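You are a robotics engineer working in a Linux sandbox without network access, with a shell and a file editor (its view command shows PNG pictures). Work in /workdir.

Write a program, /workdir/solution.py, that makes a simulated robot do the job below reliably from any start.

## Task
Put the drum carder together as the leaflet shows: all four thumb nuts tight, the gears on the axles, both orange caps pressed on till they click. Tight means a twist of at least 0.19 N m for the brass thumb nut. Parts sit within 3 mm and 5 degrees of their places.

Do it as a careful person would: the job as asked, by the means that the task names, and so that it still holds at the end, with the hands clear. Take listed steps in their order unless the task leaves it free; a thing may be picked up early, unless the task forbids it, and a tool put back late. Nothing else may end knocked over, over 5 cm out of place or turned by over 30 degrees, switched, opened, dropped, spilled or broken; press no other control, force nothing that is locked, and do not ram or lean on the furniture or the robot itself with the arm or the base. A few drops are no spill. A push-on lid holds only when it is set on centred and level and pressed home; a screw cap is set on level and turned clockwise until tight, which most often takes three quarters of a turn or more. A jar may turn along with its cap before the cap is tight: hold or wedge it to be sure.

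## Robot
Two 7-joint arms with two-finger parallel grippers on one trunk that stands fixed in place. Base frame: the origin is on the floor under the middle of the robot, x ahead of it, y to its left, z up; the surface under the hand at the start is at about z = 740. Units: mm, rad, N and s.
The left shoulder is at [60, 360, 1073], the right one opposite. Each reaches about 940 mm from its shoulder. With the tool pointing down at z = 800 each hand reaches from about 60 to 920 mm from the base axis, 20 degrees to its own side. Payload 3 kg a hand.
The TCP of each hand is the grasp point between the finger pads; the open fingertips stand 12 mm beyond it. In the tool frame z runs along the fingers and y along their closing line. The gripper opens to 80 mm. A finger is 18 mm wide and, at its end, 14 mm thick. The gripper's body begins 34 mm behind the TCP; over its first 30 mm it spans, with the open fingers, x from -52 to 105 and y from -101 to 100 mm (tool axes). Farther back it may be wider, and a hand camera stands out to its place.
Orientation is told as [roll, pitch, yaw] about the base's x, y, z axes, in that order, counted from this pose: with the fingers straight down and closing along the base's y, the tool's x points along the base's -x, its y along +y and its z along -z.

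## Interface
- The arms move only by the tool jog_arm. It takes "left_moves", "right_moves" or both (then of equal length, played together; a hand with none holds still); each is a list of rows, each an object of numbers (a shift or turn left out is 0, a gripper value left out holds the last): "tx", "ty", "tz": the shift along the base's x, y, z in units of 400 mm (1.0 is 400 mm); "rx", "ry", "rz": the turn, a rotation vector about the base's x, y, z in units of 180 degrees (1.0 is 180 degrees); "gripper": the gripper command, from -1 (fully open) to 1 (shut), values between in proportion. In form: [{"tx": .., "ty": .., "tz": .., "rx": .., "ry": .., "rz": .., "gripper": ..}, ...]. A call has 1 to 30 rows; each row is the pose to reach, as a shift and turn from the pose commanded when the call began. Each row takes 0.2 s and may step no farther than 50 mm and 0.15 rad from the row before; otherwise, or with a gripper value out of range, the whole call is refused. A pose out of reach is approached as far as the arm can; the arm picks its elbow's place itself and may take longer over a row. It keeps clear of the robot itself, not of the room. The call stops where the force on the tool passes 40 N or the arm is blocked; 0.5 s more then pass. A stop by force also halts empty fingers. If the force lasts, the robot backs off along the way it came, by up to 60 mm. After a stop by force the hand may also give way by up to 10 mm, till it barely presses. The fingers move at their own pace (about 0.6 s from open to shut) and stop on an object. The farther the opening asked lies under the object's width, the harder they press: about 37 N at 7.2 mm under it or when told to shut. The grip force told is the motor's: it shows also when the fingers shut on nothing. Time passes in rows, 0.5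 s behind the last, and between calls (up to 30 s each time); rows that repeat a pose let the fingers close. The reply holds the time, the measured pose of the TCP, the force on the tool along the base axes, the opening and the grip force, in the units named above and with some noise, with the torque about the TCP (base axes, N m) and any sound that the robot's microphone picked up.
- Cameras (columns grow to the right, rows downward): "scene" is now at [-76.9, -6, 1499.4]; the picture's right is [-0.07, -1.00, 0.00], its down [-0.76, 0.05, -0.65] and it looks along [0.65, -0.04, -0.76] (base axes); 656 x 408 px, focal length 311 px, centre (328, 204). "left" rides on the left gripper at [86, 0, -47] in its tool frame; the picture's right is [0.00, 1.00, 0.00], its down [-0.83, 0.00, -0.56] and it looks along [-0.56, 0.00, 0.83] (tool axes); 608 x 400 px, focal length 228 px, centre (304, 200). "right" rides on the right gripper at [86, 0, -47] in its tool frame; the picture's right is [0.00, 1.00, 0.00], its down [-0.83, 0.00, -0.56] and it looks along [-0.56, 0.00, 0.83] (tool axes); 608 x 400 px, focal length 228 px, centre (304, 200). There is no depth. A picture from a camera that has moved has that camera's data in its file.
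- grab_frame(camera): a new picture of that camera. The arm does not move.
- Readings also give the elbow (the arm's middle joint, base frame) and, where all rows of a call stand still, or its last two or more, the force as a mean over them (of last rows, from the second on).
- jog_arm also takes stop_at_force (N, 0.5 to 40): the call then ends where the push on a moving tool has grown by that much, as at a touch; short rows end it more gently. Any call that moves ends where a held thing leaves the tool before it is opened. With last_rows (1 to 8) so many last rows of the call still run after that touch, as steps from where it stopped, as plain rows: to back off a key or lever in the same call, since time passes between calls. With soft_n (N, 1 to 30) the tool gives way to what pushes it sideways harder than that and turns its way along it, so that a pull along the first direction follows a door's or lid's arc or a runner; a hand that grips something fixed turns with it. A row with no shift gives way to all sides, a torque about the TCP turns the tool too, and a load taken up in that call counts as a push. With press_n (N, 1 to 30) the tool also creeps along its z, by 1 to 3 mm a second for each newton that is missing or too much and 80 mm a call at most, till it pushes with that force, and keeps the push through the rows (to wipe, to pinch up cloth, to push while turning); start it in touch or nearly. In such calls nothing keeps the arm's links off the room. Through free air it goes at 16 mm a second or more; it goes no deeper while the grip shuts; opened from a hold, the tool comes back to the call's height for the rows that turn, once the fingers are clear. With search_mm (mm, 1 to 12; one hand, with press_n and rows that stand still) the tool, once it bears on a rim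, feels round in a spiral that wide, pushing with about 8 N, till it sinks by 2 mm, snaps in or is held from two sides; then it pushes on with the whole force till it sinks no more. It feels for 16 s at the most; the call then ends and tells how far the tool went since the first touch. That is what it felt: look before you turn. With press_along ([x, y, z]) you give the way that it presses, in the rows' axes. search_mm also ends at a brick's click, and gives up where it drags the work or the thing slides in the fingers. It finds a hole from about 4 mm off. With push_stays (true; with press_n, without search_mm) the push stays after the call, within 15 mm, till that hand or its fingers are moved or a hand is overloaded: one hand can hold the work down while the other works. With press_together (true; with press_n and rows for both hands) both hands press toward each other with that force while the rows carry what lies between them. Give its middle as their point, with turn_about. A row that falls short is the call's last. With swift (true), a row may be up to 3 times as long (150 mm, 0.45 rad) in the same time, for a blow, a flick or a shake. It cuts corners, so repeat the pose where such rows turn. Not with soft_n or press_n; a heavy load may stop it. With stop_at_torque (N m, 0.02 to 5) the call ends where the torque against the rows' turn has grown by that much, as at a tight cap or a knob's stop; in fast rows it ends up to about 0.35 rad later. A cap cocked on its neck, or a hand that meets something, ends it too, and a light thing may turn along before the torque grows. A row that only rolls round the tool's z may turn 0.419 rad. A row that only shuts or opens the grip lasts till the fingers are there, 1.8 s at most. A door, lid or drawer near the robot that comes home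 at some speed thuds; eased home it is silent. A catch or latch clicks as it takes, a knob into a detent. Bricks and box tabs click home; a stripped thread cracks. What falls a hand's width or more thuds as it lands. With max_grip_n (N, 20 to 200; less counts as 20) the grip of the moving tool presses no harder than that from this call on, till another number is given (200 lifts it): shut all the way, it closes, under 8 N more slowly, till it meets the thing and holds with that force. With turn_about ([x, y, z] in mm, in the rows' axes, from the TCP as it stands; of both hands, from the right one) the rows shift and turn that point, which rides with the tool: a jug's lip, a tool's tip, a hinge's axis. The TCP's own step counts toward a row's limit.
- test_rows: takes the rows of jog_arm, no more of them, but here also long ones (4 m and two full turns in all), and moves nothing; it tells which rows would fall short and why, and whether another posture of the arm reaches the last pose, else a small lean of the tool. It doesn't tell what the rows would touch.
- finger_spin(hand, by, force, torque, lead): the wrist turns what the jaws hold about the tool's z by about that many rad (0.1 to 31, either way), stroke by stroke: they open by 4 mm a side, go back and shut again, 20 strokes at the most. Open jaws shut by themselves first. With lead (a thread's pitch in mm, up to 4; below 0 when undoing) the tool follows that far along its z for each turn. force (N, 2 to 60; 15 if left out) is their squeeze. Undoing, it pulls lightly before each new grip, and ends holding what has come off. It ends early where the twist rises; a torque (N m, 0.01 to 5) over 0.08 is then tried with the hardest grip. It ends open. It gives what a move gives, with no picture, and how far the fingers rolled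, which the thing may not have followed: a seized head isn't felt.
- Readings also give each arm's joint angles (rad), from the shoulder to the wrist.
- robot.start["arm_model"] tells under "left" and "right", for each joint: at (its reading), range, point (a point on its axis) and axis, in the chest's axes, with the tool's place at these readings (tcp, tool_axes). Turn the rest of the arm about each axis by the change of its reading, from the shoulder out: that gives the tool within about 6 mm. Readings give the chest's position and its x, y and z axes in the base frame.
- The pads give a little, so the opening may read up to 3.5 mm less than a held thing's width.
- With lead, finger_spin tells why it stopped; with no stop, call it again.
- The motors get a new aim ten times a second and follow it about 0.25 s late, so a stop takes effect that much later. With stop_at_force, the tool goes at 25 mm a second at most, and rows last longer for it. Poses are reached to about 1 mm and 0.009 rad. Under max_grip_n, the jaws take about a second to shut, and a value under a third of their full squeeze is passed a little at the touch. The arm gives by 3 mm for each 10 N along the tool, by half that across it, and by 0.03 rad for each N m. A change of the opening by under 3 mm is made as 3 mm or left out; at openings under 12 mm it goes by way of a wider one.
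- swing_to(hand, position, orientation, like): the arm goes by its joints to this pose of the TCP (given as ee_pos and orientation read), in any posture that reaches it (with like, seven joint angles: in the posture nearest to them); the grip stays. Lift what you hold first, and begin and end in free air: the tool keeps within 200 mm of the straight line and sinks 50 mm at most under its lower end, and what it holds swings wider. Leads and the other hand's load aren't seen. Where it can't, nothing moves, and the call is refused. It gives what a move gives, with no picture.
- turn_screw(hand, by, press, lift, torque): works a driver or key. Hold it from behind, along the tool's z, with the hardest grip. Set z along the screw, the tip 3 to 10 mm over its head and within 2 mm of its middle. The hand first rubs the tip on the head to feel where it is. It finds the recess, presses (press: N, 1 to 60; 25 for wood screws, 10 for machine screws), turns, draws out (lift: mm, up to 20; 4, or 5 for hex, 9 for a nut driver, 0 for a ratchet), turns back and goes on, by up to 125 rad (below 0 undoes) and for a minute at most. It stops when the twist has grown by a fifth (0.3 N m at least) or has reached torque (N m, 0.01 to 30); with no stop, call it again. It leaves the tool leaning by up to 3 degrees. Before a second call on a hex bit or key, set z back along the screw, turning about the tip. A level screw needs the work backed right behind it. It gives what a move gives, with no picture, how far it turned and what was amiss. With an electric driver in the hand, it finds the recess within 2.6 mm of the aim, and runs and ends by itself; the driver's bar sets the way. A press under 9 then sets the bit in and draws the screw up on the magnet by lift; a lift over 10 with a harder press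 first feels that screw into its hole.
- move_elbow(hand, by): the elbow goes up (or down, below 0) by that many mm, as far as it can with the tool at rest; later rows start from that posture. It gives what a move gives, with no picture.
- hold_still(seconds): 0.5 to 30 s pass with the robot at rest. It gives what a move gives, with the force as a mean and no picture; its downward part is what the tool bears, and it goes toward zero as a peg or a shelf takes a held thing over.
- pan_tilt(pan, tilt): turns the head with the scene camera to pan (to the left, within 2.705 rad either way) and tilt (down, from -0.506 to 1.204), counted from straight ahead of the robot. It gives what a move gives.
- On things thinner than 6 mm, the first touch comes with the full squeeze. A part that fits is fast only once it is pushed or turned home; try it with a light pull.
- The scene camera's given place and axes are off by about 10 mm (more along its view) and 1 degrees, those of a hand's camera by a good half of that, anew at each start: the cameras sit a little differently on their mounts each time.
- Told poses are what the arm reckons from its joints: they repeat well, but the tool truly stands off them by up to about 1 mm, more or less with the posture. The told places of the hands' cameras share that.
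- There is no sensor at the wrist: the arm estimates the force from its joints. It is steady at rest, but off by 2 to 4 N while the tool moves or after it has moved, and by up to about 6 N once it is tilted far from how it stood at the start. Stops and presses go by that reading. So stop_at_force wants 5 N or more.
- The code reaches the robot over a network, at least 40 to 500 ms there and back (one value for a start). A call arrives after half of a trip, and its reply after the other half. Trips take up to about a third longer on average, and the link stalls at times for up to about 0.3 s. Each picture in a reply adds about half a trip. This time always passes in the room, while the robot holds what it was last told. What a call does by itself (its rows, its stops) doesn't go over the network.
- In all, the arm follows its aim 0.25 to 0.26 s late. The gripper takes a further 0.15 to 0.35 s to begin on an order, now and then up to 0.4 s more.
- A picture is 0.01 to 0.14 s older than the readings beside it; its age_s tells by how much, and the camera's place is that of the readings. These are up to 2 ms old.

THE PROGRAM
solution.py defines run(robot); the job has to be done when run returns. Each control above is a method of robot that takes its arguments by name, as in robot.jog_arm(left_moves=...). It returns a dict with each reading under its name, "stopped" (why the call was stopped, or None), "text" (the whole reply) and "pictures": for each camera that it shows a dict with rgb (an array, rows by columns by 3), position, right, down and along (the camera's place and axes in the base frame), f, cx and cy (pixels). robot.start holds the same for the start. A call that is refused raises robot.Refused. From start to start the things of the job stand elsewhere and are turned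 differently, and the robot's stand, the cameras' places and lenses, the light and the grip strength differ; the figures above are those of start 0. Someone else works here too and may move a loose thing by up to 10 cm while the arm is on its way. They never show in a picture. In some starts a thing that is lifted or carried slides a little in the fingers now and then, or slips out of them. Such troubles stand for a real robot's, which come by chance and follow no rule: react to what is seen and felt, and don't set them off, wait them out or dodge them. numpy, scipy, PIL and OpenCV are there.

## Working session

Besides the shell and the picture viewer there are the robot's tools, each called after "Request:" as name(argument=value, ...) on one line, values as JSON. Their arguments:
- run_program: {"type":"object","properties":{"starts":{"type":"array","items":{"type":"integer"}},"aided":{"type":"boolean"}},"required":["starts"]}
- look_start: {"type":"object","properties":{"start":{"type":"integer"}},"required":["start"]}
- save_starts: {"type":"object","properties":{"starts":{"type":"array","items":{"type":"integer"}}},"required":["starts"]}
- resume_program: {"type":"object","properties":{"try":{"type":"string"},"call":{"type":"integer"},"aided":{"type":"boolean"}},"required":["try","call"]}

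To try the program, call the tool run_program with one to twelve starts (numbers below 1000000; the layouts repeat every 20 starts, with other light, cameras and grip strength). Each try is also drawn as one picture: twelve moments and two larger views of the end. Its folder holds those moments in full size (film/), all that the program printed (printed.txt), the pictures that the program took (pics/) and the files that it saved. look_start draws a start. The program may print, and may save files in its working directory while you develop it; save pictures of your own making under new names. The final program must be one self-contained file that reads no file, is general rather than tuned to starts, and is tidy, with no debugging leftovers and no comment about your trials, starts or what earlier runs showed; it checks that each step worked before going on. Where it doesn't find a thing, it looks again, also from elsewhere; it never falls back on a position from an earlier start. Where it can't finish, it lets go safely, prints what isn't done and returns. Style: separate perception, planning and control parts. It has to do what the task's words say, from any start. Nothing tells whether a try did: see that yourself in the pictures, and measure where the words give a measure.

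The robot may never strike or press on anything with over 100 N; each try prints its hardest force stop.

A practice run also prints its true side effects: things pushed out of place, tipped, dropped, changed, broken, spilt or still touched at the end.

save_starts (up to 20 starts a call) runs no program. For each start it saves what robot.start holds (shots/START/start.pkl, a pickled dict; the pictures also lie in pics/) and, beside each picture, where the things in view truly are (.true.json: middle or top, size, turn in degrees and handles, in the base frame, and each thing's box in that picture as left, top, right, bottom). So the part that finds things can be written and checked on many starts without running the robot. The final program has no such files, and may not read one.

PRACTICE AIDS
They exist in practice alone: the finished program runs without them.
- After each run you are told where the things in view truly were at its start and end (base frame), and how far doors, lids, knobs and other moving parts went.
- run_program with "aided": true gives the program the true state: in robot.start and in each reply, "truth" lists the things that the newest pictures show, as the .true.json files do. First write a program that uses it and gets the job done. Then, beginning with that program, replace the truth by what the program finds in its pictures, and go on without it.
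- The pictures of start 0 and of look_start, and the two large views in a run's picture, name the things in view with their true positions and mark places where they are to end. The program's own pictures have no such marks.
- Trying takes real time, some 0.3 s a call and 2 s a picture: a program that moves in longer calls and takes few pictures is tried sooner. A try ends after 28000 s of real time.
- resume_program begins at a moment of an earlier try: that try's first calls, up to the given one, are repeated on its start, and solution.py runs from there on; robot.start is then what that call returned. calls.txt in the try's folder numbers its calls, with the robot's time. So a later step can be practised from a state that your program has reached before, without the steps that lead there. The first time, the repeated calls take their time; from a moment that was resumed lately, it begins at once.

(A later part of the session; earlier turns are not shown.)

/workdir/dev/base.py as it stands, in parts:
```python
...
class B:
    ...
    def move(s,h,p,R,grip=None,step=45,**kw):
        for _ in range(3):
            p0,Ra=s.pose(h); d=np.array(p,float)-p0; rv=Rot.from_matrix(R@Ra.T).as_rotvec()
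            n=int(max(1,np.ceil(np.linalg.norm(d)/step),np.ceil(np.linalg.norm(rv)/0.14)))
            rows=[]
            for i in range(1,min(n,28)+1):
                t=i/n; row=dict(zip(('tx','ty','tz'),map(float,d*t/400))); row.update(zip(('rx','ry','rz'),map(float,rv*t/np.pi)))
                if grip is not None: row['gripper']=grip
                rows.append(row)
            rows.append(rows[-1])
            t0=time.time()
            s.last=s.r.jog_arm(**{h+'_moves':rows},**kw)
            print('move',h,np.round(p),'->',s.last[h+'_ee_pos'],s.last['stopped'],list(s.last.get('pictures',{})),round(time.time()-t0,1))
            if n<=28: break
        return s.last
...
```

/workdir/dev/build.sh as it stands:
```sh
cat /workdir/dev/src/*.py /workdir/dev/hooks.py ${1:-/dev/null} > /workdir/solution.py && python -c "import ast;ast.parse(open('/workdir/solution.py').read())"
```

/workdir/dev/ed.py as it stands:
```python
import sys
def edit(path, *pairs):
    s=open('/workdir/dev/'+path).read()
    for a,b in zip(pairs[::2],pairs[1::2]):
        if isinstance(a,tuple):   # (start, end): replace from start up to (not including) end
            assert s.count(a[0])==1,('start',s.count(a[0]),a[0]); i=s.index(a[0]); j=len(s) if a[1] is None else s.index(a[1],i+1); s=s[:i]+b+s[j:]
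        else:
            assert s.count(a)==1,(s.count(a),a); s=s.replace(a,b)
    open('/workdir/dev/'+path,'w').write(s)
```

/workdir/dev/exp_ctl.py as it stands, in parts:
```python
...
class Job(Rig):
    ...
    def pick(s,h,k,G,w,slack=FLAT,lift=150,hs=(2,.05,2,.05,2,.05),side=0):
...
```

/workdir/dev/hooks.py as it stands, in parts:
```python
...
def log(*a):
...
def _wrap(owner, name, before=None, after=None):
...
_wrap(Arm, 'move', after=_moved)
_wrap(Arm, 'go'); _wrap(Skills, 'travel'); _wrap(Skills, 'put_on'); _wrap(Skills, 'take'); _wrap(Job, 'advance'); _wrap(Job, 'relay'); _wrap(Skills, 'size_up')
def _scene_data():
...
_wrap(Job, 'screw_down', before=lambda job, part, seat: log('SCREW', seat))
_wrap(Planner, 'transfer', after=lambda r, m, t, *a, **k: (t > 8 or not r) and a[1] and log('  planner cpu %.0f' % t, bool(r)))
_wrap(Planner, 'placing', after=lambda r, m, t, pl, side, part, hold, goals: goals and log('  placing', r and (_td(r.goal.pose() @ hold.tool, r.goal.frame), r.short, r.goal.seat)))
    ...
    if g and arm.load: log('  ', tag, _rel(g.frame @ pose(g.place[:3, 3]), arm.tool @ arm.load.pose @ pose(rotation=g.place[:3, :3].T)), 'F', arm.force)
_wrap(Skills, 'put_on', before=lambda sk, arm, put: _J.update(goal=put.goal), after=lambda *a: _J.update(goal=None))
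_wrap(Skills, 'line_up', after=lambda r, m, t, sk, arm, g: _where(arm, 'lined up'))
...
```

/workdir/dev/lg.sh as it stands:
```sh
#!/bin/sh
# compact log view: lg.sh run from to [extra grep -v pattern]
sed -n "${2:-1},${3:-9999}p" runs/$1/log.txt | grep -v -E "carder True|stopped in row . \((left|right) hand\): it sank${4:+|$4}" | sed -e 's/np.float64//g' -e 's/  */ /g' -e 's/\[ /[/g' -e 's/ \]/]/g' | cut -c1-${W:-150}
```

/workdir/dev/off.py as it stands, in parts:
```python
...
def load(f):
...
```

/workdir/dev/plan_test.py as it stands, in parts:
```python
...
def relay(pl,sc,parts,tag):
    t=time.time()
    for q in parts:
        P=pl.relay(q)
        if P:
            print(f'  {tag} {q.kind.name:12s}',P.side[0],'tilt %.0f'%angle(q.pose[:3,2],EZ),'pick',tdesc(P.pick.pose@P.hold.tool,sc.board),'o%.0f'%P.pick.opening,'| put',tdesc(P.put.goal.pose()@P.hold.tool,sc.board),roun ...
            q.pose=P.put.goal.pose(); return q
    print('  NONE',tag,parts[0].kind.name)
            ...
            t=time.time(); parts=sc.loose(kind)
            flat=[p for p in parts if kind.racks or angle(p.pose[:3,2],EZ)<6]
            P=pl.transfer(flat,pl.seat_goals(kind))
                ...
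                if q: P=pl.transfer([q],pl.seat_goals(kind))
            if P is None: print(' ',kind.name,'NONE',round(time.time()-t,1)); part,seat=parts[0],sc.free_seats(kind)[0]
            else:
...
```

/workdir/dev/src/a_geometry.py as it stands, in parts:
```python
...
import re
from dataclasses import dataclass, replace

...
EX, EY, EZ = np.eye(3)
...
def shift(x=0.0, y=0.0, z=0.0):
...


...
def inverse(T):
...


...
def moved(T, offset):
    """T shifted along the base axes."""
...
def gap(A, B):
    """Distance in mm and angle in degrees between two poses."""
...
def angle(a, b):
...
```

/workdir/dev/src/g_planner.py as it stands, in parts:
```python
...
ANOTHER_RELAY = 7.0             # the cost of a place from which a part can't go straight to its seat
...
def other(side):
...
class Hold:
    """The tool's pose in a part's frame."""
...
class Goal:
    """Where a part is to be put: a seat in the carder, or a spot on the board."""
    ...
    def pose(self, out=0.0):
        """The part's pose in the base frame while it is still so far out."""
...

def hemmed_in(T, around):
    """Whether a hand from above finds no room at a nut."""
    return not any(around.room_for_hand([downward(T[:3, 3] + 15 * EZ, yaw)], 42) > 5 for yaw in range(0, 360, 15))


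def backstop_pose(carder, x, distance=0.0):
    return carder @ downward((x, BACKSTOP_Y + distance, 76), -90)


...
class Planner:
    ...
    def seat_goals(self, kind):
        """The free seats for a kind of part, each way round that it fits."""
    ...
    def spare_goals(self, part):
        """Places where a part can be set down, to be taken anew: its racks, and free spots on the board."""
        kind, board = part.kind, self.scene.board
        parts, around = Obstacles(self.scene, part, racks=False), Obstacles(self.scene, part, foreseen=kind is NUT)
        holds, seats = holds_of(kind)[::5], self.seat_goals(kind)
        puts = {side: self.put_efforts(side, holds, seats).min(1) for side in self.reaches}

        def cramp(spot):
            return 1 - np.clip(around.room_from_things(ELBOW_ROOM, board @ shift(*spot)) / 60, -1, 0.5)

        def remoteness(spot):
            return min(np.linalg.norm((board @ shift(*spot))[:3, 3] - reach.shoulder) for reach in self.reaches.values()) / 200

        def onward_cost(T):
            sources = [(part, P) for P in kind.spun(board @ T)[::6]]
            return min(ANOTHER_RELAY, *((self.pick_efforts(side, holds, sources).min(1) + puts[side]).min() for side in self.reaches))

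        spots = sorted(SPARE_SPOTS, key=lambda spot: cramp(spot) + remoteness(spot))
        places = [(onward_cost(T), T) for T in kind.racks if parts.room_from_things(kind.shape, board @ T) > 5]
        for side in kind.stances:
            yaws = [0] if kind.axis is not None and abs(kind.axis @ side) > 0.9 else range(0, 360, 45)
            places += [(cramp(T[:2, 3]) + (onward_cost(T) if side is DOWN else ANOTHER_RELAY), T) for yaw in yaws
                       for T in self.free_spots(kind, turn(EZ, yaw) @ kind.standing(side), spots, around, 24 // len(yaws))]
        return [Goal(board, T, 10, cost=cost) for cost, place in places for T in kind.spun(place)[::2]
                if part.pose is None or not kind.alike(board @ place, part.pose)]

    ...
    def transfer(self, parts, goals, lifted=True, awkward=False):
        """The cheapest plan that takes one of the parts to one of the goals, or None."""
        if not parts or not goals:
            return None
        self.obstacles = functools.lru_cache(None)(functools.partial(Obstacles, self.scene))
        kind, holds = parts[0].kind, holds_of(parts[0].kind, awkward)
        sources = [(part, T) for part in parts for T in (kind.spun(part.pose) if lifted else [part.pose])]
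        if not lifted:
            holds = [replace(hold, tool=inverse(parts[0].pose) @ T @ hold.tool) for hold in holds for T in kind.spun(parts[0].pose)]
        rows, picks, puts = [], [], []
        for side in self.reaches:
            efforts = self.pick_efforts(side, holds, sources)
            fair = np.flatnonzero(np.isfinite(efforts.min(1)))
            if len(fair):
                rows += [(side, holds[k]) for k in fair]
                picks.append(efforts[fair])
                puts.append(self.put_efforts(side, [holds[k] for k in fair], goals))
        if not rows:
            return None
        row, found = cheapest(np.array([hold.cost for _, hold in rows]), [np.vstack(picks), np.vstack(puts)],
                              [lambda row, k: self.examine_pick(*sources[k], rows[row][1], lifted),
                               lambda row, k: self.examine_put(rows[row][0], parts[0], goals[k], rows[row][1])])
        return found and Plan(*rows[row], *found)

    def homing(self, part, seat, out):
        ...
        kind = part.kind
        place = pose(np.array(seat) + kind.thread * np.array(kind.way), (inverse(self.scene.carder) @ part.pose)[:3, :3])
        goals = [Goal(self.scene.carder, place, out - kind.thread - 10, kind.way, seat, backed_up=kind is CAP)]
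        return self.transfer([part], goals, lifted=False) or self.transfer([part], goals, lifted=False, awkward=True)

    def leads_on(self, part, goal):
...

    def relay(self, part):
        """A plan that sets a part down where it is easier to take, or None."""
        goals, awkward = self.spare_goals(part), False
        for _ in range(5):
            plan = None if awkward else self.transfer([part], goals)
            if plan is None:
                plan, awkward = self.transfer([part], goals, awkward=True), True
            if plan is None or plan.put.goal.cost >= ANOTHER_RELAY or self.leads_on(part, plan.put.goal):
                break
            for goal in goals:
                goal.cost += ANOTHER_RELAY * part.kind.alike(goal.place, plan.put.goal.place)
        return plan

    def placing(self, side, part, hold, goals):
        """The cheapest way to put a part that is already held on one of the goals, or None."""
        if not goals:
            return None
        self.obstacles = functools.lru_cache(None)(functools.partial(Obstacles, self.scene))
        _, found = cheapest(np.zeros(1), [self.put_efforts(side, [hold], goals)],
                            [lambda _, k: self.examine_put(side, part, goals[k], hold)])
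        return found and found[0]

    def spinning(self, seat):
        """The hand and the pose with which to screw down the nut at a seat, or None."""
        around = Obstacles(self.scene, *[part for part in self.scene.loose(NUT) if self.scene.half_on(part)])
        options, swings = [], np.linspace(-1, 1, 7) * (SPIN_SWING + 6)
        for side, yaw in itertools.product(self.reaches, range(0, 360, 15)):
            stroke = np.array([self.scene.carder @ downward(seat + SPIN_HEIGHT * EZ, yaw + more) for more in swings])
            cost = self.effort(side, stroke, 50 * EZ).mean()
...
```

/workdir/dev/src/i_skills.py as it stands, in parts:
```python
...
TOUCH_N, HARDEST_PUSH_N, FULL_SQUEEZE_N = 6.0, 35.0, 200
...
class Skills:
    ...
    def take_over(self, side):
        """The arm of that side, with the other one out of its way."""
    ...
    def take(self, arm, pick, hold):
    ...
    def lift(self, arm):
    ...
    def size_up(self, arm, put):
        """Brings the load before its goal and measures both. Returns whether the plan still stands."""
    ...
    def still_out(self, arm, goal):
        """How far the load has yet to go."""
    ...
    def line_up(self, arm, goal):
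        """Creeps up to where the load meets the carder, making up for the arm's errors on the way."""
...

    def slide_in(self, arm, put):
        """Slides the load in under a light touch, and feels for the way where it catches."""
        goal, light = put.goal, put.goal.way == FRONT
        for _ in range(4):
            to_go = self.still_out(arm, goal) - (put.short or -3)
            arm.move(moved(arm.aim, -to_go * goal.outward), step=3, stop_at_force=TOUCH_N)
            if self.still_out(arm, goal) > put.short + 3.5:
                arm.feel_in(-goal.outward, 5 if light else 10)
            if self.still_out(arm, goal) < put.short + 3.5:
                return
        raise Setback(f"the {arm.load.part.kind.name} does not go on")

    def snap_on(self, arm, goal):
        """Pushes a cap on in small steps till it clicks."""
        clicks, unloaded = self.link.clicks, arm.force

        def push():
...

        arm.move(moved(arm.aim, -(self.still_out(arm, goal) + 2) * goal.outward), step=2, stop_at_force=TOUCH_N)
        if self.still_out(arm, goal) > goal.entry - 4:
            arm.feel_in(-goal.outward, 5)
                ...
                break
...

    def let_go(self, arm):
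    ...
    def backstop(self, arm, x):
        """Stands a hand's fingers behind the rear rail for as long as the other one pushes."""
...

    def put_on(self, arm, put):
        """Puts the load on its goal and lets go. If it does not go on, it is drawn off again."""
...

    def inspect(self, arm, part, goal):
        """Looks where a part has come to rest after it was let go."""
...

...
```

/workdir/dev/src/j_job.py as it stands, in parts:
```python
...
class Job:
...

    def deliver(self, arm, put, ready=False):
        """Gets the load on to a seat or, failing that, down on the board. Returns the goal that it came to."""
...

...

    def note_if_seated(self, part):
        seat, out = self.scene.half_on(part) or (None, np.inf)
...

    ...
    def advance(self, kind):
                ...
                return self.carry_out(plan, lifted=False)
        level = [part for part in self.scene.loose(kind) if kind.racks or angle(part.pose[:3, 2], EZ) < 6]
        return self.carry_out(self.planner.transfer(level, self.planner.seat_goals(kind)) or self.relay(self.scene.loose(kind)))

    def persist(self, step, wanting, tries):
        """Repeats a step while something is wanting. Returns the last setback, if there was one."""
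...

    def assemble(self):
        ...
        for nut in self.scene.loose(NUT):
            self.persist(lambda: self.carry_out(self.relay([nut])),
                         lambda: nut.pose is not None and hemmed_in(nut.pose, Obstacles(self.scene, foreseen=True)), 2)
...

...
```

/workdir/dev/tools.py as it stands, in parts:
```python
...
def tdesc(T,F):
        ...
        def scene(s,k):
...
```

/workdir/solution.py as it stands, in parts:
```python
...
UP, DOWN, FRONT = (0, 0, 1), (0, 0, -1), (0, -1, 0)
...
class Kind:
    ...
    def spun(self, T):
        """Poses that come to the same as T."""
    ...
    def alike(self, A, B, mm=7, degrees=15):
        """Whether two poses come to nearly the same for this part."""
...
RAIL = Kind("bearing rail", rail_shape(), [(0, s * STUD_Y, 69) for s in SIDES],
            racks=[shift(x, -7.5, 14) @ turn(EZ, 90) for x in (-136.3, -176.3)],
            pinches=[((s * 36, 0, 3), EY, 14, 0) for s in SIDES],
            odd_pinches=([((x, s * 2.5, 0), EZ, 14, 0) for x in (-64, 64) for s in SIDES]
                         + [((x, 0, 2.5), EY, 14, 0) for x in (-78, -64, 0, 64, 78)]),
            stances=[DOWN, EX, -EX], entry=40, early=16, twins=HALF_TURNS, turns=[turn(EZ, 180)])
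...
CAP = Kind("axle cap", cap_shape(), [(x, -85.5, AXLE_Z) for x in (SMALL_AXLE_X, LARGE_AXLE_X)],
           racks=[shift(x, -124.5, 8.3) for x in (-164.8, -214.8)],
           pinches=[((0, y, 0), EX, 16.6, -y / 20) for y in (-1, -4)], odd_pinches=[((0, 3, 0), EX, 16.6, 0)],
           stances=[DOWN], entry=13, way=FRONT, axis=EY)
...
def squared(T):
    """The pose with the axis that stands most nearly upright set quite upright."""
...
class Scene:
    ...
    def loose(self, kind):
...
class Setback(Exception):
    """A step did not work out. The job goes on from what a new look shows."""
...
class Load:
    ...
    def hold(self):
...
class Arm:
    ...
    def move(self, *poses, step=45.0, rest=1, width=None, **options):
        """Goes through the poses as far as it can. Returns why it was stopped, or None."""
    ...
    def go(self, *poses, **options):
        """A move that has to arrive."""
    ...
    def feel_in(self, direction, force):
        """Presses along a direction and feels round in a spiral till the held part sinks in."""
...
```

```bash
cd /workdir; for r in 027_start200 027_start203; do awk '/== bearing rail/{f=1} /== drum guard/{f=0} f' runs/$r/log.txt | grep -v -E "carder True|in hand|follow|grip|==" | sed -e 's/np.float64//g' -e 's/  */ /g' -e 's/\[ /[/g' -e 's/ \]/]/g' | cut -c1-210 | head -34; echo; done
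```

```text
 294.2 #202 PLAN bearing rail right pick [-176 -90 21] y-90 l[5 0] o30 | put [-81 -34 75] y180 l[0 -5] short 2.0 bs None seat 
 326.0 #225 lined up [-0.3 -0.4 41.9 0.1 0.2 -0.2] F [1. -0.2 -1.4]
 327.4 #226 CAUGHT [-0.1 -0.4 38. -0. 0.2 -0.2] F [-0.3 -1.8 -0.9]
 330.9 #227 stopped: stopped in row 3 (right hand): it sank and bears again, or is held from two sides; the commanded pose is now the measured one
 330.9 #227 felt [0.6 -1. 21.1 -0.1 -0.1 -0.3] F [0.3 -0.2 0.1]
 332.0 #228 CAUGHT [0.6 -1. 21.1 -0.2 -0.1 -0.3] F [0.2 -0.6 -0.5]
 337.5 #229 stopped: stopped in row 3 (right hand): it sank and bears again, or is held from two sides; the commanded pose is now the measured one
 337.5 #229 felt [1.6 -1.7 8.7 0.4 -3.2 -0.6] F [1.1 -0.7 2.4]
 338.7 #230 CAUGHT [1.6 -1.7 8.4 0.4 -3. -0.6] F [1. -1.2 1.4]
 345.7 #231 stopped: stopped in row 3 (right hand): it sank and bears again, or is held from two sides; the commanded pose is now the measured one
 345.7 #231 felt [1.1 -1.5 7.5 0.2 -4.9 -0.6] F [0.5 -2. -1.5]
 346.8 #232 CAUGHT [1.1 -1.3 7.5 0.4 -4.9 -0.5] F [0.7 -1.9 -1.4]
 364.0 #233 felt [2.7 -3.4 7. 0.1 -6. -0.8] F [-7.5 -1.5 6.5]
 366.8 #234 !! SETBACK in put_on : the bearing rail does not go on
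 366.8 #234 placing ('[-80 34 75] y180 l[0 -6]', (2.0), (0, 34.0, 69))
 371.5 #240 placing None
 371.5 #240 placing ('[-176 -91 17] y-90 l[12 0]', (0.0), None)
 379.7 #246 placing ('[-176 -88 19] y-90 l[15 0]', (0.0), None)
 387.6 #255 lined up [-0.4 0.9 12.2 0. 0.7 -0.2] F [-0.2 -1.3 -0.7]
 389.6 #256 letting go [-0.5 0.4 -2.1 0.1 0.7 -0.2] F [0.7 0.3 1.1]
 396.5 #264 PLAN bearing rail right pick [-178 -87 19] y-90 l[5 0] o23 | put [-81 34 75] y180 l[0 -5] short 2.0 bs None seat 
 416.3 #280 off by [4.1 0.7] right [0.42, 0.8, -0.06, 1.3, -0.03, 1.09, -0.84] [658.62, 1.1, -0.83]
 421.8 #286 lined up [-0.5 0.4 41.3 0.6 0.2 -0.3] F [-0.6 -1.4 -0.7]
 424.4 #287 CAUGHT [-0. -0.5 21. 0.6 -0.1 -0.4] F [0.4 -0.2 -0.6]
 429.5 #288 stopped: stopped in row 3 (right hand): it sank and bears again, or is held from two sides; the commanded pose is now the measured one
 429.5 #288 felt [0.2 0.8 12.9 0.7 -0.7 0.7] F [-0.6 -0.6 0.5]
 430.7 #289 CAUGHT [0.2 0.8 12.7 0.7 -0.6 0.7] F [-0.6 -1.2 0.]
 437.9 #290 stopped: stopped in row 3 (right hand): it sank and bears again, or is held from two sides; the commanded pose is now the measured one
 437.9 #290 felt [0.4 0. 10.2 1.4 -0.8 0.5] F [-0.2 -0.7 0.7]
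 439.0 #291 CAUGHT [0.3 0.1 10.5 1.4 -0.7 0.5] F [-0.7 -1.2 0.6]
 449.3 #292 stopped: stopped in row 3 (right hand): it sank and bears again, or is held from two sides; the commanded pose is now the measured one
 449.3 #292 felt [0.8 0.1 10.5 1.5 -2. 0.7] F [-1.6 -1.5 -0.4]
 450.4 #293 CAUGHT [0.7 0.5 10.6 1.5 -1.8 0.8] F [-0.4 -1. -1.1]
 456.1 #294 stopped: stopped in row 3 (right hand): it sank and bears again, or is held from two sides; the commanded pose is now the measured one

 408.6 #251 PLAN bearing rail left pick [-178 -89 20] y90 l[5 0] o30 | put [-81 -34 75] y-0 l[0 -5] short 2.0 bs None seat 
 417.2 #256 search bearing rail False cpu 3
 417.2 #256 !! SETBACK in take : the bearing rail is not where it was
 417.2 #256 FIND AGAIN bearing rail [699.4 245.8 760.4]
 431.9 #264 search bearing rail True cpu 5
 431.9 #264 found [-178.1 -7.9 14.4 -0. 0. -90.] cpu 5
 431.9 #264 PLAN bearing rail left pick [-138 70 23] y90 l[0 0] o30 | put [78 -34 78] y-0 l[0 0] short 0.0 bs None seat 
 465.6 #287 lined up [-0. 0.2 41.8 0.2 -0.1 0.2] F [-0.8 -1. -0.9]
 466.8 #288 CAUGHT [-0. 0.4 39.1 0.2 -0.3 0.2] F [-1.5 0.3 0.5]
 473.2 #289 stopped: stopped in row 3 (left hand): it sank and bears again, or is held from two sides; the commanded pose is now the measured one
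 473.2 #289 felt [2.1 -1.2 -0.5 0.2 -0.3 -0.2] F [-0.2 0.3 2.7]
 473.2 #289 letting go [2.1 -1.2 -0.5 0.2 -0.3 -0.2] F [-0.2 0.3 2.7]
 480.2 #297 trace 2 r0.96 [-0.4 -34. 69.8 0.6 0.1 -0.4] v 96
 480.2 #297 MOUNTED bearing rail (0, -34.0, 69)
 480.2 #297 PLAN bearing rail left pick [-178 73 20] y90 l[-5 0] o30 | put [-81 34 75] y-180 l[0 -5] short 2.0 bs None seat 
 511.9 #321 lined up [-0.3 0.1 42.2 -0.2 0.1 0.3] F [0.1 -0.8 1.]
 514.4 #322 CAUGHT [0.1 0.1 21.6 -0.2 0.1 0.3] F [-0.8 -1.5 -1.5]
 519.3 #323 stopped: stopped in row 3 (left hand): it sank and bears again, or is held from two sides; the commanded pose is now the measured one
 519.3 #323 felt [1.4 -0.7 1.2 -0.1 -0.4 0.1] F [-0.2 -1. 0.6]
 519.3 #323 letting go [1.4 -0.7 1.2 -0.1 -0.4 0.1] F [-0.2 -1. 0.6]
 527.0 #331 trace 2 r0.95 [1.2 34.2 71.5 -2.8 -0.9 -0.] v 106
 527.0 #331 PLAN bearing rail right pick [87 38 98] y-176 l[-3 -1] o30 | put [78 34 76] y180 l[-3 -1] short 0.0 bs None seat HOME
 538.0 #337 trace 1 r0.90 [1.7 33.5 71.6 -2.6 -1.2 -0.1] v 108
 539.5 #339 trace 1 r0.91 [1.7 33.5 71.5 -3. -1.3 -0.] v 109
 547.7 #345 force right [-6.6, -6.8, 16.4]
 547.7 #345 off by [7.9 0.6] right [1.0, 0.85, -0.61, 1.57, 0.58, 0.96, -1.13] [612.48, 0.86, -0.82]
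 547.7 #345 lined up [0.9 0. 0.2 0.4 0.4 0.1] F [-6.6 -6.8 16.4]
 548.9 #346 letting go [0.9 -0.1 0.4 0.4 0.4 0.1] F [-0.1 -3.9 1.3]
 556.0 #354 trace 2 r0.91 [-0.3 33.9 69. -0.4 0.1 0.] v 113
 556.0 #354 MOUNTED bearing rail (0, 34.0, 69)
```

```bash
cd /workdir; python - <<'EOF'
import sys; sys.path.insert(0,'dev')
from ed import edit
edit('src/g_planner.py',
'(onward_cost(T) if side is DOWN else ANOTHER_RELAY)', '(onward_cost(T) if side is DOWN else ANOTHER_RELAY + 3)',
('    def relay(self', '    def placing'), '''    def relay(self, part):
        """A plan that sets a part down where it is easier to take, or None, and whether it leads on."""
        goals, awkward = self.spare_goals(part), False
        for _ in range(4):
            plan = None if awkward else self.transfer([part], goals)
            if plan is None:
                plan, awkward = self.transfer([part], goals, awkward=True), True
            if plan is None or plan.put.goal.cost >= ANOTHER_RELAY:
                break
            if self.leads_on(part, plan.put.goal):
                return plan, True
            for goal in goals:
                if part.kind.alike(goal.place, plan.put.goal.place):
                    goal.cost = ANOTHER_RELAY + 1
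        return plan, False

    def next_move(self, parts):
        """The best plan for one of the parts of a kind: to a seat if it can, else to a better place. Or None."""
        kind = parts[0].kind
        level = [part for part in parts if kind.racks or angle(part.pose[:3, 2], EZ) < 6]
        plan, last_resort = self.transfer(level, self.seat_goals(kind)), None
        for part in parts:
            if plan is None:
                relay, leads_on = self.relay(part)
                plan, last_resort = relay if leads_on else None, last_resort or relay
        return plan or self.transfer(level, self.seat_goals(kind), awkward=True) or last_resort

''',
'''        if not lifted:
            holds = [replace(hold, tool=inverse(parts[0].pose) @ T @ hold.tool) for hold in holds for T in kind.spun(parts[0].pose)]
''', '''        if not lifted:
            holds = [hold_for_pushing(hold, parts[0], T, goals[0]) for hold in holds for T in kind.spun(parts[0].pose)]
''',
'def hemmed_in(T', '''def hold_for_pushing(hold, part, spun, goal):
    """A hold on a part that is half on. A tilted part jams unless it is pushed at the end that lags."""
    tool, place = inverse(part.pose) @ spun @ hold.tool, goal.place[:3, :3]
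    lag = (place - squared(goal.place)[:3, :3]) @ tool[:3, 3] @ goal.way
    return Hold(tool, hold.width, hold.cost - lag)


def hemmed_in(T''',
'''out - kind.thread - 10, kind.way, seat, backed_up=kind is CAP)]
        return self.transfer([part], goals, lifted=False) or self.transfer([part], goals, lifted=False, awkward=True)
''', '''out - kind.thread - 12, kind.way, seat, backed_up=kind is CAP)]
        return (self.transfer([part], goals, lifted=False, awkward=kind is RAIL)
                or self.transfer([part], goals, lifted=False, awkward=True))
''',
'from dataclasses' if False else 'def backstop_pose(', 'def backstop_pose(')
edit('src/a_geometry.py', 'from dataclasses import dataclass, replace', 'from dataclasses import dataclass')
edit('src/j_job.py',
('    def relay(self', '    def deliver'), '',
('    def deliver', '    def note_if_seated'), '''    def deliver(self, arm, put, half_on=False):
        """Gets the load on to a seat or, failing that, down on the board. Returns the goal that it came to."""
        part = arm.load.part
        for attempt in range(7):
            try:
                if put and (half_on or self.skills.size_up(arm, put)):
                    self.skills.put_on(arm, put, half_on)
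                    return put.goal
            except Setback:
                if arm.load is None:
                    raise
                self.planner.failures.append((arm.side, put.goal.pose() @ arm.load.hold.tool))
            seats = self.planner.seat_goals(part.kind) if put and put.goal.seat and attempt < 3 else []
            half_on, put = False, (self.planner.placing(arm.side, part, arm.load.hold, seats)
                                   or self.planner.placing(arm.side, part, arm.load.hold, self.planner.spare_goals(part)))
        raise Setback(f"the {part.kind.name} can't be put down")

    def carry_out(self, plan, lifted=True):
        arm, part = self.skills.take_over(plan.side), plan.pick.part
        half_on = self.scene.half_on(part)
        try:
            self.skills.take(arm, plan.pick, plan.hold)
        except Setback:
            if part.pose is not None and part.kind.alike(part.pose, plan.pick.pose):
                self.planner.failures.append((plan.side, plan.pick.pose @ plan.hold.tool))
            raise
        if lifted:
            if half_on:
                self.skills.draw_off(arm, half_on[0])
            self.skills.lift(arm)
        goal = self.deliver(arm, plan.put, half_on=not lifted)
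        self.skills.inspect(arm, part, goal)
        if not part.kind.thread:
            self.note_if_seated(part)

    def make_room_for(self, nut):
        """Moves a nut away from the carder while a hand still gets at it."""
        plan, _ = self.planner.relay(nut)
        if plan:
            self.carry_out(plan)

''',
('        level = [part for part in self.scene.loose', '    def persist'), '''        plan = self.planner.next_move(self.scene.loose(kind))
        if plan:
            return self.carry_out(plan)
        for part in self.scene.loose(kind):
            part.pose, part.last_seen = None, part.pose[:3, 3]
        raise Setback(f"no way is found to take the {kind.name}")

''',
'lambda: self.carry_out(self.relay([nut])),', 'lambda: self.make_room_for(nut),')
edit('src/i_skills.py',
('    def slide_in', '    def snap_on'), '''    def slide_in(self, arm, put):
        """Slides the load in under a light touch, and feels for the way where it catches. Returns whether it is in."""
        goal, light, start = put.goal, put.goal.way == FRONT, arm.tool
        for _ in range(4):
            to_go = self.still_out(arm, goal) - (put.short or -3)
            arm.move(moved(arm.aim, -to_go * goal.outward), step=3, stop_at_force=TOUCH_N)
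            if self.still_out(arm, goal) > put.short + 3.5:
                arm.feel_in(-goal.outward, 5 if light else 10)
            if self.still_out(arm, goal) < put.short + 3.5:
                return True
            if gap(start, arm.tool)[1] > 2.5:
                break
        return False

''',
('    def put_on(self', '    def inspect'), '''    def draw_off(self, arm, seat):
        """Draws the load off its studs or its axle."""
        kind = arm.load.part.kind
        goal = Goal(self.scene.carder, shift(*seat), kind.entry, kind.way)
        arm.move(moved(arm.aim, (kind.entry + 12 - self.still_out(arm, goal)) * goal.outward), step=5)

    def put_on(self, arm, put, half_on):
        """Puts the load on its goal and lets go. One that sticks is left for a new hold if it is well on, else drawn off."""
        goal, kind = put.goal, arm.load.part.kind
        with self.backstop(self.arms[other(arm.side)], put.backstop):
            try:
                if not half_on:
                    self.line_up(arm, goal)
                if kind is CAP and goal.seat:
                    self.snap_on(arm, goal)
                elif not self.slide_in(arm, put) and (half_on or self.still_out(arm, goal) > goal.entry - 15):
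                    raise Setback(f"the {kind.name} does not go on")
            except Setback:
                if arm.load and goal.seat:
                    self.draw_off(arm, goal.seat)
                elif arm.load:
                    self.lift(arm)
                raise
            self.let_go(arm)

''')
edit('hooks.py', "; _wrap(Job, 'relay')", "", "before=lambda sk, arm, put: _J.update(goal=put.goal)", "before=lambda sk, arm, put, h: _J.update(goal=put.goal)",
"_wrap(Planner, 'transfer', after=lambda r, m, t, *a, **k: (t > 8 or not r) and a[1] and log('  planner cpu %.0f' % t, bool(r)))",
"_wrap(Planner, 'next_move', after=lambda r, m, t, *a, **k: (t > 20 or not r) and log('  planner cpu %.0f' % t, bool(r)))")
edit('plan_test.py', "P=pl.relay(q)", "P=pl.relay(q)[0]", ("            flat=[p for p", "            if P is None: print"), '''            for _ in range(3):
                P=pl.next_move(parts)
                if P is None or P.put.goal.seat: break
                q=P.pick.part; print(f'  relay {q.kind.name:12s}',P.side[0],'tilt %.0f'%angle(q.pose[:3,2],EZ),'pick',tdesc(P.pick.pose@P.hold.tool,sc.board),'o%.0f'%P.pick.opening,'| put',tdesc(P.put.goal.pose()@P.hold.tool,sc.board),round(time.time()-t,1)); q.pose=P.put.goal.pose(); t=time.time()
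''')
EOF
export OMP_NUM_THREADS=1; (python dev/plan_test.py 17 > /tmp/p1.txt 2>&1 & python dev/plan_test.py 19 > /tmp/p2.txt 2>&1; wait); grep -h "NONE\|Error\|start\|early\|rail\|crank\|wall\|line\|home" /tmp/p1.txt /tmp/p2.txt | cut -c1-170; sh dev/build.sh; python -m pyflakes solution.py | head
```

```text
start 17 [700.8  -75.13]
  early thumb nut    l tilt 0 pick [ 169 -151   20] y74 l[0 0] o41 | put [-246 -245   20] y100 l[0 0] 62.7
  early thumb nut    r tilt 0 pick [ -10 -174   15] y117 l[0 0] o41 | put [ -70 -190   15] y120 l[0 0] 6.2
  side wall    l pick [-222  -33   58] y90 l[5 0] o30 | put [-25 -34  55] y-0 l[ 0 -5] short 0.0 bs None gc 0.0 2.0
  relay side wall    l tilt 0 pick [-268   -8   58] y90 l[5 0] o30 | put [ 140 -100   55] y-0 l[ 0 -5] 3.8
  side wall    r pick [ 140 -100   55] y180 l[ 0 -5] o30 | put [ 0 34 55] y180 l[ 0 -5] short 0.0 bs None gc 0.0 0.1
  bearing rail l pick [-176  -46   25] y90 l[20  0] o23 | put [-39 -34  80] y-0 l[  0 -20] short 12.0 bs None gc 0.0 3.1
  bearing rail r pick [-136  -91   23] y-90 l[40  0] o30 | put [83 34 78] y-0 l[ 0 40] short 0.0 bs None gc 0.0 19.6
  crank gear   l pick [ 173 -202   60] y-93 l[30 11] o63 | put [ 18 -63  64] y-90 l[30  0] short 0.0 bs 12 gc 0.0 7.6
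     home ('left', '[-51 -59  94] y0 l[0 0]')
start 19 [600.8   24.87]
  early thumb nut    r tilt 0 pick [ -16 -202   15] y148 l[0 0] o41 | put [ -70 -250   15] y180 l[0 0] 4.2
  early thumb nut    r tilt 0 pick [  76 -135   15] y-69 l[-9 -4] o41 | put [ -70 -189   15] y-80 l[-10  -2] 6.0
  side wall    l pick [-222   -7   58] y90 l[-5  0] o30 | put [  0 -34  55] y-0 l[0 5] short 0.0 bs None gc 0.0 1.6
  side wall    l pick [-268   -7   58] y90 l[-5  0] o30 | put [ 0 34 55] y-0 l[0 5] short 0.0 bs None gc 0.0 0.1
  bearing rail l pick [-176  -45   25] y90 l[10  0] o23 | put [-37 -34  80] y0 l[  0 -10] short 12.0 bs None gc 0.0 2.6
  relay bearing rail l tilt 0 pick [-136   76   25] y90 l[0 0] o30 | put [-176   76   25] y90 l[0 0] 12.4
  bearing rail l pick [-176  -45   25] y90 l[10  0] o23 | put [-37  34  80] y0 l[  0 -10] short 12.0 bs None gc 0.0 0.9
  crank gear   r pick [ 172 -200   55] y-93 l[30 11] o63 | put [ 17 -60  59] y-87 l[ 30 -11] short 0.0 bs 12 gc 0.2 9.8
     home ('left', '[-51 -59  94] y0 l[0 0]')
python3.13: No module named pyflakes
```

```bash
cd /workdir; python - <<'EOF'
import sys; sys.path.insert(0,'dev')
from ed import edit
edit('src/i_skills.py', 'if self.still_out(arm, goal) > goal.entry - 4:', 'if self.still_out(arm, goal) > CAP.entry - 4:')
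EOF
sh dev/build.sh
```

```text
(no output)
```

Request:
run_program(starts=[204,205,207,217])

```text
start 204: the program ran to its end; ended at 2458 s after 1299 calls; force stops 0; side effects: none; picture: runs/030_start204/film.png
truly, at the start (base frame, mm): carder side wall middle [677.0, 282.0, 781.0], turned -18.0 degrees; green bearing rail middle [648.0, 196.0, 761.0], turned -18.0 degrees; carder side wall middle [662.0, 238.0, 781.0], turned -18.0 degrees; green bearing rail middle [636.0, 158.0, 761.0], turned -18.0 degrees; carder feed chute middle [382.0, 332.0, 765.0], turned 106.0 degrees; large carding drum middle [539.0, -199.0, 797.0], turned -108.0 degrees; small carding drum middle [355.0, -170.0, 777.0], turned -108.0 degrees; packer brush bar middle [450.0, 202.0, 759.0], turned -108.0 degrees; red drum guard middle [466.0, 254.0, 759.0], turned -108.0 degrees; large white gear middle [390.0, 19.0, 799.0], turned -108.0 degrees; black crank gear middle [345.0, -72.0, 787.0], turned -108.0 degrees; brass thumb nut middle [433.0, -26.0, 754.0], turned -86.0 degrees; brass thumb nut middle [369.0, 218.0, 751.0], turned 39.0 degrees; brass thumb nut middle [507.0, 319.0, 754.0], turned -126.0 degrees; brass thumb nut middle [353.0, 172.0, 752.0], turned -47.0 degrees; orange axle cap middle [549.0, 268.0, 755.0], turned -108.0 degrees
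truly, at the end (base frame, mm): carder side wall middle [561.0, 17.0, 799.0], turned -111.0 degrees; green bearing rail middle [561.0, 16.0, 836.0], turned -111.0 degrees; carder side wall middle [625.0, -7.0, 799.0], turned -111.0 degrees; green bearing rail middle [625.0, -7.0, 836.0], turned -110.0 degrees; carder feed chute middle [626.0, 91.0, 790.0], turned -110.0 degrees; large carding drum middle [565.0, -4.0, 824.0], turned -111.0 degrees; small carding drum middle [590.0, 61.0, 824.0], turned -111.0 degrees; packer brush bar middle [567.0, -63.0, 848.0], turned -110.0 degrees; red drum guard middle [617.0, 65.0, 848.0], turned -111.0 degrees; large white gear middle [556.0, 74.0, 823.0], turned -111.0 degrees; black crank gear middle [517.0, 14.0, 811.0], turned -111.0 degrees; brass thumb nut middle [588.0, 87.0, 860.0], turned -140.0 degrees; brass thumb nut middle [598.0, -79.0, 860.0], turned -127.0 degrees; brass thumb nut middle [652.0, 64.0, 860.0], turned 162.0 degrees; brass thumb nut middle [535.0, -55.0, 860.0], turned -124.0 degrees; orange axle cap middle [485.0, 43.0, 755.0], turned -119.0 degrees
Stopped: the axle cap can't be put down.
Not on the carder: axle cap.

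start 205: the program did not end by itself; ended at 11567 s after 10311 calls; force stops 0; side effects: dc cap1 is still touched; picture: runs/030_start205/film.png
truly, at the start (base frame, mm): carder side wall middle [677.0, 182.0, 781.0], turned -18.0 degrees; green bearing rail middle [648.0, 96.0, 761.0], turned -18.0 degrees; carder side wall middle [662.0, 138.0, 781.0], turned -18.0 degrees; green bearing rail middle [636.0, 58.0, 761.0], turned -18.0 degrees; carder feed chute middle [377.0, 176.0, 767.0], turned -89.0 degrees; large carding drum middle [539.0, -299.0, 797.0], turned -108.0 degrees; small carding drum middle [355.0, -270.0, 777.0], turned -108.0 degrees; packer brush bar middle [450.0, 102.0, 759.0], turned -108.0 degrees; red drum guard middle [466.0, 154.0, 759.0], turned -108.0 degrees; large white gear middle [390.0, -81.0, 799.0], turned -108.0 degrees; black crank gear middle [345.0, -172.0, 787.0], turned -108.0 degrees; brass thumb nut middle [458.0, -18.0, 754.0], turned 109.0 degrees; brass thumb nut middle [439.0, -175.0, 754.0], turned 176.0 degrees; brass thumb nut middle [355.0, 17.0, 754.0], turned 173.0 degrees; brass thumb nut middle [506.0, 222.0, 754.0], turned 70.0 degrees; orange axle cap middle [549.0, 168.0, 755.0], turned -108.0 degrees
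truly, at the end (base frame, mm): carder side wall middle [558.0, -81.0, 799.0], turned -109.0 degrees; green bearing rail middle [558.0, -82.0, 836.0], turned -109.0 degrees; carder side wall middle [623.0, -104.0, 799.0], turned -109.0 degrees; green bearing rail middle [623.0, -104.0, 836.0], turned -109.0 degrees; carder feed chute middle [621.0, -5.0, 790.0], turned -109.0 degrees; large carding drum middle [562.0, -101.0, 824.0], turned -109.0 degrees; small carding drum middle [585.0, -37.0, 824.0], turned -109.0 degrees; packer brush bar middle [567.0, -161.0, 848.0], turned -109.0 degrees; red drum guard middle [612.0, -31.0, 848.0], turned -109.0 degrees; large white gear middle [551.0, -25.0, 823.0], turned -109.0 degrees; black crank gear middle [513.0, -85.0, 811.0], turned -109.0 degrees; brass thumb nut middle [647.0, -32.0, 860.0], turned 40.0 degrees; brass thumb nut middle [583.0, -10.0, 860.0], turned 169.0 degrees; brass thumb nut middle [534.0, -154.0, 860.0], turned -122.0 degrees; brass thumb nut middle [598.0, -176.0, 860.0], turned 51.0 degrees; orange axle cap middle [549.0, 168.0, 755.0], turned -108.0 degrees

start 207: the program ran to its end; ended at 1885 s after 869 calls; force stops 0; side effects: none; picture: runs/030_start207/film.png
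truly, at the start (base frame, mm): carder side wall middle [727.0, 182.0, 781.0], turned -18.0 degrees; green bearing rail middle [698.0, 96.0, 761.0], turned -18.0 degrees; carder side wall middle [712.0, 138.0, 781.0], turned -18.0 degrees; green bearing rail middle [686.0, 58.0, 761.0], turned -18.0 degrees; carder feed chute middle [541.0, 227.0, 769.0], turned -108.0 degrees; large carding drum middle [589.0, -299.0, 797.0], turned -108.0 degrees; small carding drum middle [405.0, -270.0, 777.0], turned -108.0 degrees; packer brush bar middle [500.0, 102.0, 759.0], turned -108.0 degrees; red drum guard middle [516.0, 154.0, 759.0], turned -108.0 degrees; large white gear middle [440.0, -81.0, 799.0], turned -108.0 degrees; black crank gear middle [395.0, -172.0, 787.0], turned -108.0 degrees; brass thumb nut middle [405.0, 86.0, 748.0], turned 96.0 degrees; brass thumb nut middle [495.0, -198.0, 754.0], turned -157.0 degrees; brass thumb nut middle [408.0, 193.0, 747.0], turned -141.0 degrees; brass thumb nut middle [461.0, 18.0, 754.0], turned -72.0 degrees; orange axle cap middle [599.0, 168.0, 755.0], turned -108.0 degrees
truly, at the end (base frame, mm): carder side wall middle [610.0, -82.0, 799.0], turned -108.0 degrees; green bearing rail middle [610.0, -82.0, 836.0], turned -108.0 degrees; carder side wall middle [675.0, -103.0, 799.0], turned -108.0 degrees; green bearing rail middle [675.0, -103.0, 836.0], turned -108.0 degrees; carder feed chute middle [671.0, -5.0, 790.0], turned -107.0 degrees; large carding drum middle [614.0, -102.0, 824.0], turned -108.0 degrees; small carding drum middle [636.0, -37.0, 824.0], turned -108.0 degrees; packer brush bar middle [620.0, -161.0, 848.0], turned -108.0 degrees; red drum guard middle [663.0, -30.0, 848.0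], turned -108.0 degrees; large white gear middle [440.0, -82.0, 799.0], turned -108.0 degrees; black crank gear middle [395.0, -172.0, 787.0], turned -108.0 degrees; brass thumb nut middle [698.0, -31.0, 860.0], turned -174.0 degrees; brass thumb nut middle [587.0, -154.0, 860.0], turned 36.0 degrees; brass thumb nut middle [634.0, -10.0, 860.0], turned 23.0 degrees; brass thumb nut middle [651.0, -175.0, 860.0], turned -40.0 degrees; orange axle cap middle [599.0, 168.0, 755.0], turned -108.0 degrees
Stopped: no way is found to take the crank gear.
Not on the carder: crank gear, white gear, axle cap, axle cap.

start 217: the program ran to its end; ended at 1809 s after 939 calls; force stops 0; side effects: none; picture: runs/030_start217/film.png
truly, at the start (base frame, mm): carder side wall middle [777.0, 182.0, 781.0], turned -18.0 degrees; green bearing rail middle [748.0, 95.0, 761.0], turned -18.0 degrees; carder side wall middle [762.0, 138.0, 781.0], turned -18.0 degrees; green bearing rail middle [736.0, 57.0, 761.0], turned -18.0 degrees; carder feed chute middle [473.0, 241.0, 762.0], turned 102.0 degrees; large carding drum middle [639.0, -299.0, 797.0], turned -108.0 degrees; small carding drum middle [455.0, -270.0, 777.0], turned -108.0 degrees; packer brush bar middle [550.0, 102.0, 759.0], turned -108.0 degrees; red drum guard middle [567.0, 154.0, 759.0], turned -108.0 degrees; large white gear middle [490.0, -81.0, 799.0], turned -108.0 degrees; black crank gear middle [445.0, -172.0, 787.0], turned -108.0 degrees; brass thumb nut middle [480.0, 37.0, 754.0], turned -157.0 degrees; brass thumb nut middle [446.0, 53.0, 750.0], turned 60.0 degrees; brass thumb nut middle [500.0, -186.0, 754.0], turned 66.0 degrees; brass thumb nut middle [538.0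, -12.0, 754.0], turned 29.0 degrees; orange axle cap middle [649.0, 168.0, 755.0], turned -108.0 degrees
truly, at the end (base frame, mm): carder side wall middle [664.0, -80.0, 799.0], turned -109.0 degrees; green bearing rail middle [664.0, -81.0, 836.0], turned -109.0 degrees; carder side wall middle [728.0, -102.0, 799.0], turned -109.0 degrees; green bearing rail middle [728.0, -102.0, 836.0], turned 71.0 degrees; carder feed chute middle [726.0, -3.0, 790.0], turned -109.0 degrees; large carding drum middle [668.0, -100.0, 824.0], turned -110.0 degrees; small carding drum middle [690.0, -36.0, 824.0], turned -109.0 degrees; packer brush bar middle [673.0, -160.0, 848.0], turned -109.0 degrees; red drum guard middle [717.0, -29.0, 848.0], turned -109.0 degrees; large white gear middle [491.0, -80.0, 798.0], turned -108.0 degrees; black crank gear middle [445.0, -172.0, 787.0], turned -108.0 degrees; brass thumb nut middle [704.0, -174.0, 860.0], turned 62.0 degrees; brass thumb nut middle [819.0, -7.0, 754.0], turned -135.0 degrees; brass thumb nut middle [688.0, -9.0, 860.0], turned -82.0 degrees; brass thumb nut middle [639.0, -153.0, 860.0], turned 45.0 degrees; orange axle cap middle [649.0, 168.0, 755.0], turned -108.0 degrees
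Stopped: no way is found to take the thumb nut.
Not on the carder: thumb nut, crank gear, white gear, axle cap, axle cap.
```

```bash
cd /workdir; ls runs | tail -5
```

```text
029_start200
030_start204
030_start205
030_start207
030_start217
```

```bash
cd /workdir; wc -l runs/030*/log.txt; tail -3 runs/030_start205/calls.txt | cut -c1-300; tail -4 runs/030_start205/log.txt | cut -c1-200; n=$(grep -n "== axle cap" runs/030_start205/log.txt | head -1 | cut -d: -f1); W=170 sh dev/lg.sh 030_start205 $n $((n+42))
```

```text
   583 runs/030_start204/log.txt
  9714 runs/030_start205/log.txt
   363 runs/030_start207/log.txt
   430 runs/030_start217/log.txt
 11090 total
10307 11564.7 s jog_arm
10308 11565.7 s jog_arm
10309 11566.8 s jog_arm
11562.6 #10305    push [-0.4 -5.1 -0.  -0.3 -0.2 -0. ] F [-0.1  1.7 -3.5]
11563.6 #10306    push [-0.4 -5.1 -0.  -0.3 -0.2 -0. ] F [-0.2  1.7 -3.4]
11564.7 #10307    push [-0.4 -5.1 -0.  -0.3 -0.2 -0. ] F [-0.2  1.6 -3.4]
11565.7 #10308    push [-0.4 -5.1 -0.  -0.3 -0.2 -0. ] F [-0.1  1.7 -3.4]
 1816.8 #1002 == axle cap
 1816.8 #1002 PLAN axle cap right pick [-165 -132 17] y-89 l[20 0] o33 | put [-51 -92 64] y-90 l[20 0] short 0.0 bs 0 seat 
 1829.6 #1008 follow [-0.3 0.8 -1. 0.4 1.2 -0.8] r0.89 v 250
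 1831.2 #1010 follow [-0. -0.2 0.2 0.1 0.4 0.3] r0.89 v 251
 1835.5 #1012 grip 16.1 err [0.4 0.3 0.1 0.1 0. -0.2]
 1841.2 #1019 in hand [1. 0.1 3.4] 0.82 [0.4 0.6 3.8] 0.90 [0.6 -0.5 -0.3] 0.82 v 254 
 1844.5 #1021 in hand [1. 0.1 3.4] 0.82 [0.1 0.9 3.9] 0.90 [0.9 -0.8 -0.4] 0.82 v 255 
 1844.5 #1021 axle shift -0.1
 1865.0 #1032 lined up [-0.3 -15.2 0.1 -0.3 0.1 -0.1] F [0.3 1.9 -3.4]
 1868.5 #1033 push [-0.3 -5. -0.1 -0.3 -0.2 -0.] F [-0.3 2.2 -3.]
 1869.6 #1034 push [-0.4 -5.1 -0.1 -0.3 -0.2 -0.] F [-0.5 2.4 -3.]
 1870.6 #1035 push [-0.4 -5.1 -0.1 -0.3 -0.2 -0.] F [-0.5 2.4 -2.9]
 1871.7 #1036 push [-0.4 -5.1 -0.1 -0.3 -0.2 -0.] F [-0.5 2.4 -2.8]
 1872.7 #1037 push [-0.4 -5.1 -0. -0.3 -0.2 -0.] F [-0.5 2.4 -2.8]
 1873.8 #1038 push [-0.4 -5.1 -0. -0.3 -0.2 -0.] F [-0.5 2.4 -2.8]
 1874.8 #1039 push [-0.4 -5.1 -0. -0.3 -0.2 -0.] F [-0.5 2.4 -2.8]
 1875.8 #1040 push [-0.4 -5.1 -0. -0.3 -0.2 -0.] F [-0.5 2.5 -2.9]
 1876.9 #1041 push [-0.4 -5.1 -0. -0.3 -0.2 -0.] F [-0.5 2.5 -2.7]
 1877.9 #1042 push [-0.4 -5.1 -0. -0.3 -0.2 -0.] F [-0.5 2.5 -2.8]
 1879.0 #1043 push [-0.4 -5.1 -0. -0.3 -0.2 -0.] F [-0.4 2.5 -2.8]
 1880.0 #1044 push [-0.4 -5.1 -0. -0.3 -0.2 -0.] F [-0.4 2.4 -2.7]
 1881.0 #1045 push [-0.4 -5.1 -0. -0.3 -0.2 -0.] F [-0.5 2.6 -2.8]
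 1882.1 #1046 push [-0.4 -5.1 -0. -0.3 -0.2 -0.] F [-0.4 2.6 -2.8]
 1883.1 #1047 push [-0.4 -5.1 -0. -0.3 -0.2 -0.] F [-0.3 2.5 -2.7]
 1884.2 #1048 push [-0.4 -5.1 -0. -0.3 -0.2 -0.] F [-0.3 2.6 -2.8]
 1885.3 #1049 push [-0.4 -5.1 -0. -0.3 -0.2 -0.] F [-0.4 2.6 -2.7]
 1886.3 #1050 push [-0.4 -5.1 -0. -0.3 -0.2 -0.] F [-0.2 2.5 -2.8]
 1887.3 #1051 push [-0.4 -5.1 -0. -0.3 -0.2 -0.] F [-0.3 2.6 -2.8]
 1888.4 #1052 push [-0.4 -5.1 -0. -0.3 -0.2 -0.] F [-0.3 2.5 -2.8]
 1889.5 #1053 push [-0.4 -5.1 -0. -0.3 -0.2 -0.] F [-0.3 2.6 -2.8]
 1890.5 #1054 push [-0.4 -5.1 -0. -0.3 -0.2 -0.] F [-0.3 2.5 -2.7]
 1891.6 #1055 push [-0.4 -5.1 -0. -0.3 -0.2 -0.] F [-0.3 2.6 -2.8]
 1892.6 #1056 push [-0.4 -5.1 -0. -0.3 -0.2 -0.] F [-0.3 2.5 -2.8]
 1893.7 #1057 push [-0.4 -5.1 -0. -0.3 -0.2 -0.] F [-0.4 2.5 -2.7]
 1894.7 #1058 push [-0.4 -5.1 -0. -0.3 -0.2 -0.] F [-0.4 2.6 -2.6]
 1895.7 #1059 push [-0.4 -5.1 -0. -0.3 -0.2 -0.] F [-0.4 2.5 -2.8]
 1896.8 #1060 push [-0.4 -5.1 -0. -0.3 -0.2 -0.] F [-0.3 2.6 -2.7]
 1897.8 #1061 push [-0.4 -5.1 -0. -0.3 -0.2 -0.] F [-0.4 2.4 -2.7]
 1898.9 #1062 push [-0.4 -5.1 -0. -0.3 -0.2 -0.] F [-0.3 2.5 -2.8]
 1899.9 #1063 push [-0.4 -5.1 -0. -0.3 -0.2 -0.] F [-0.3 2.5 -2.7]
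```

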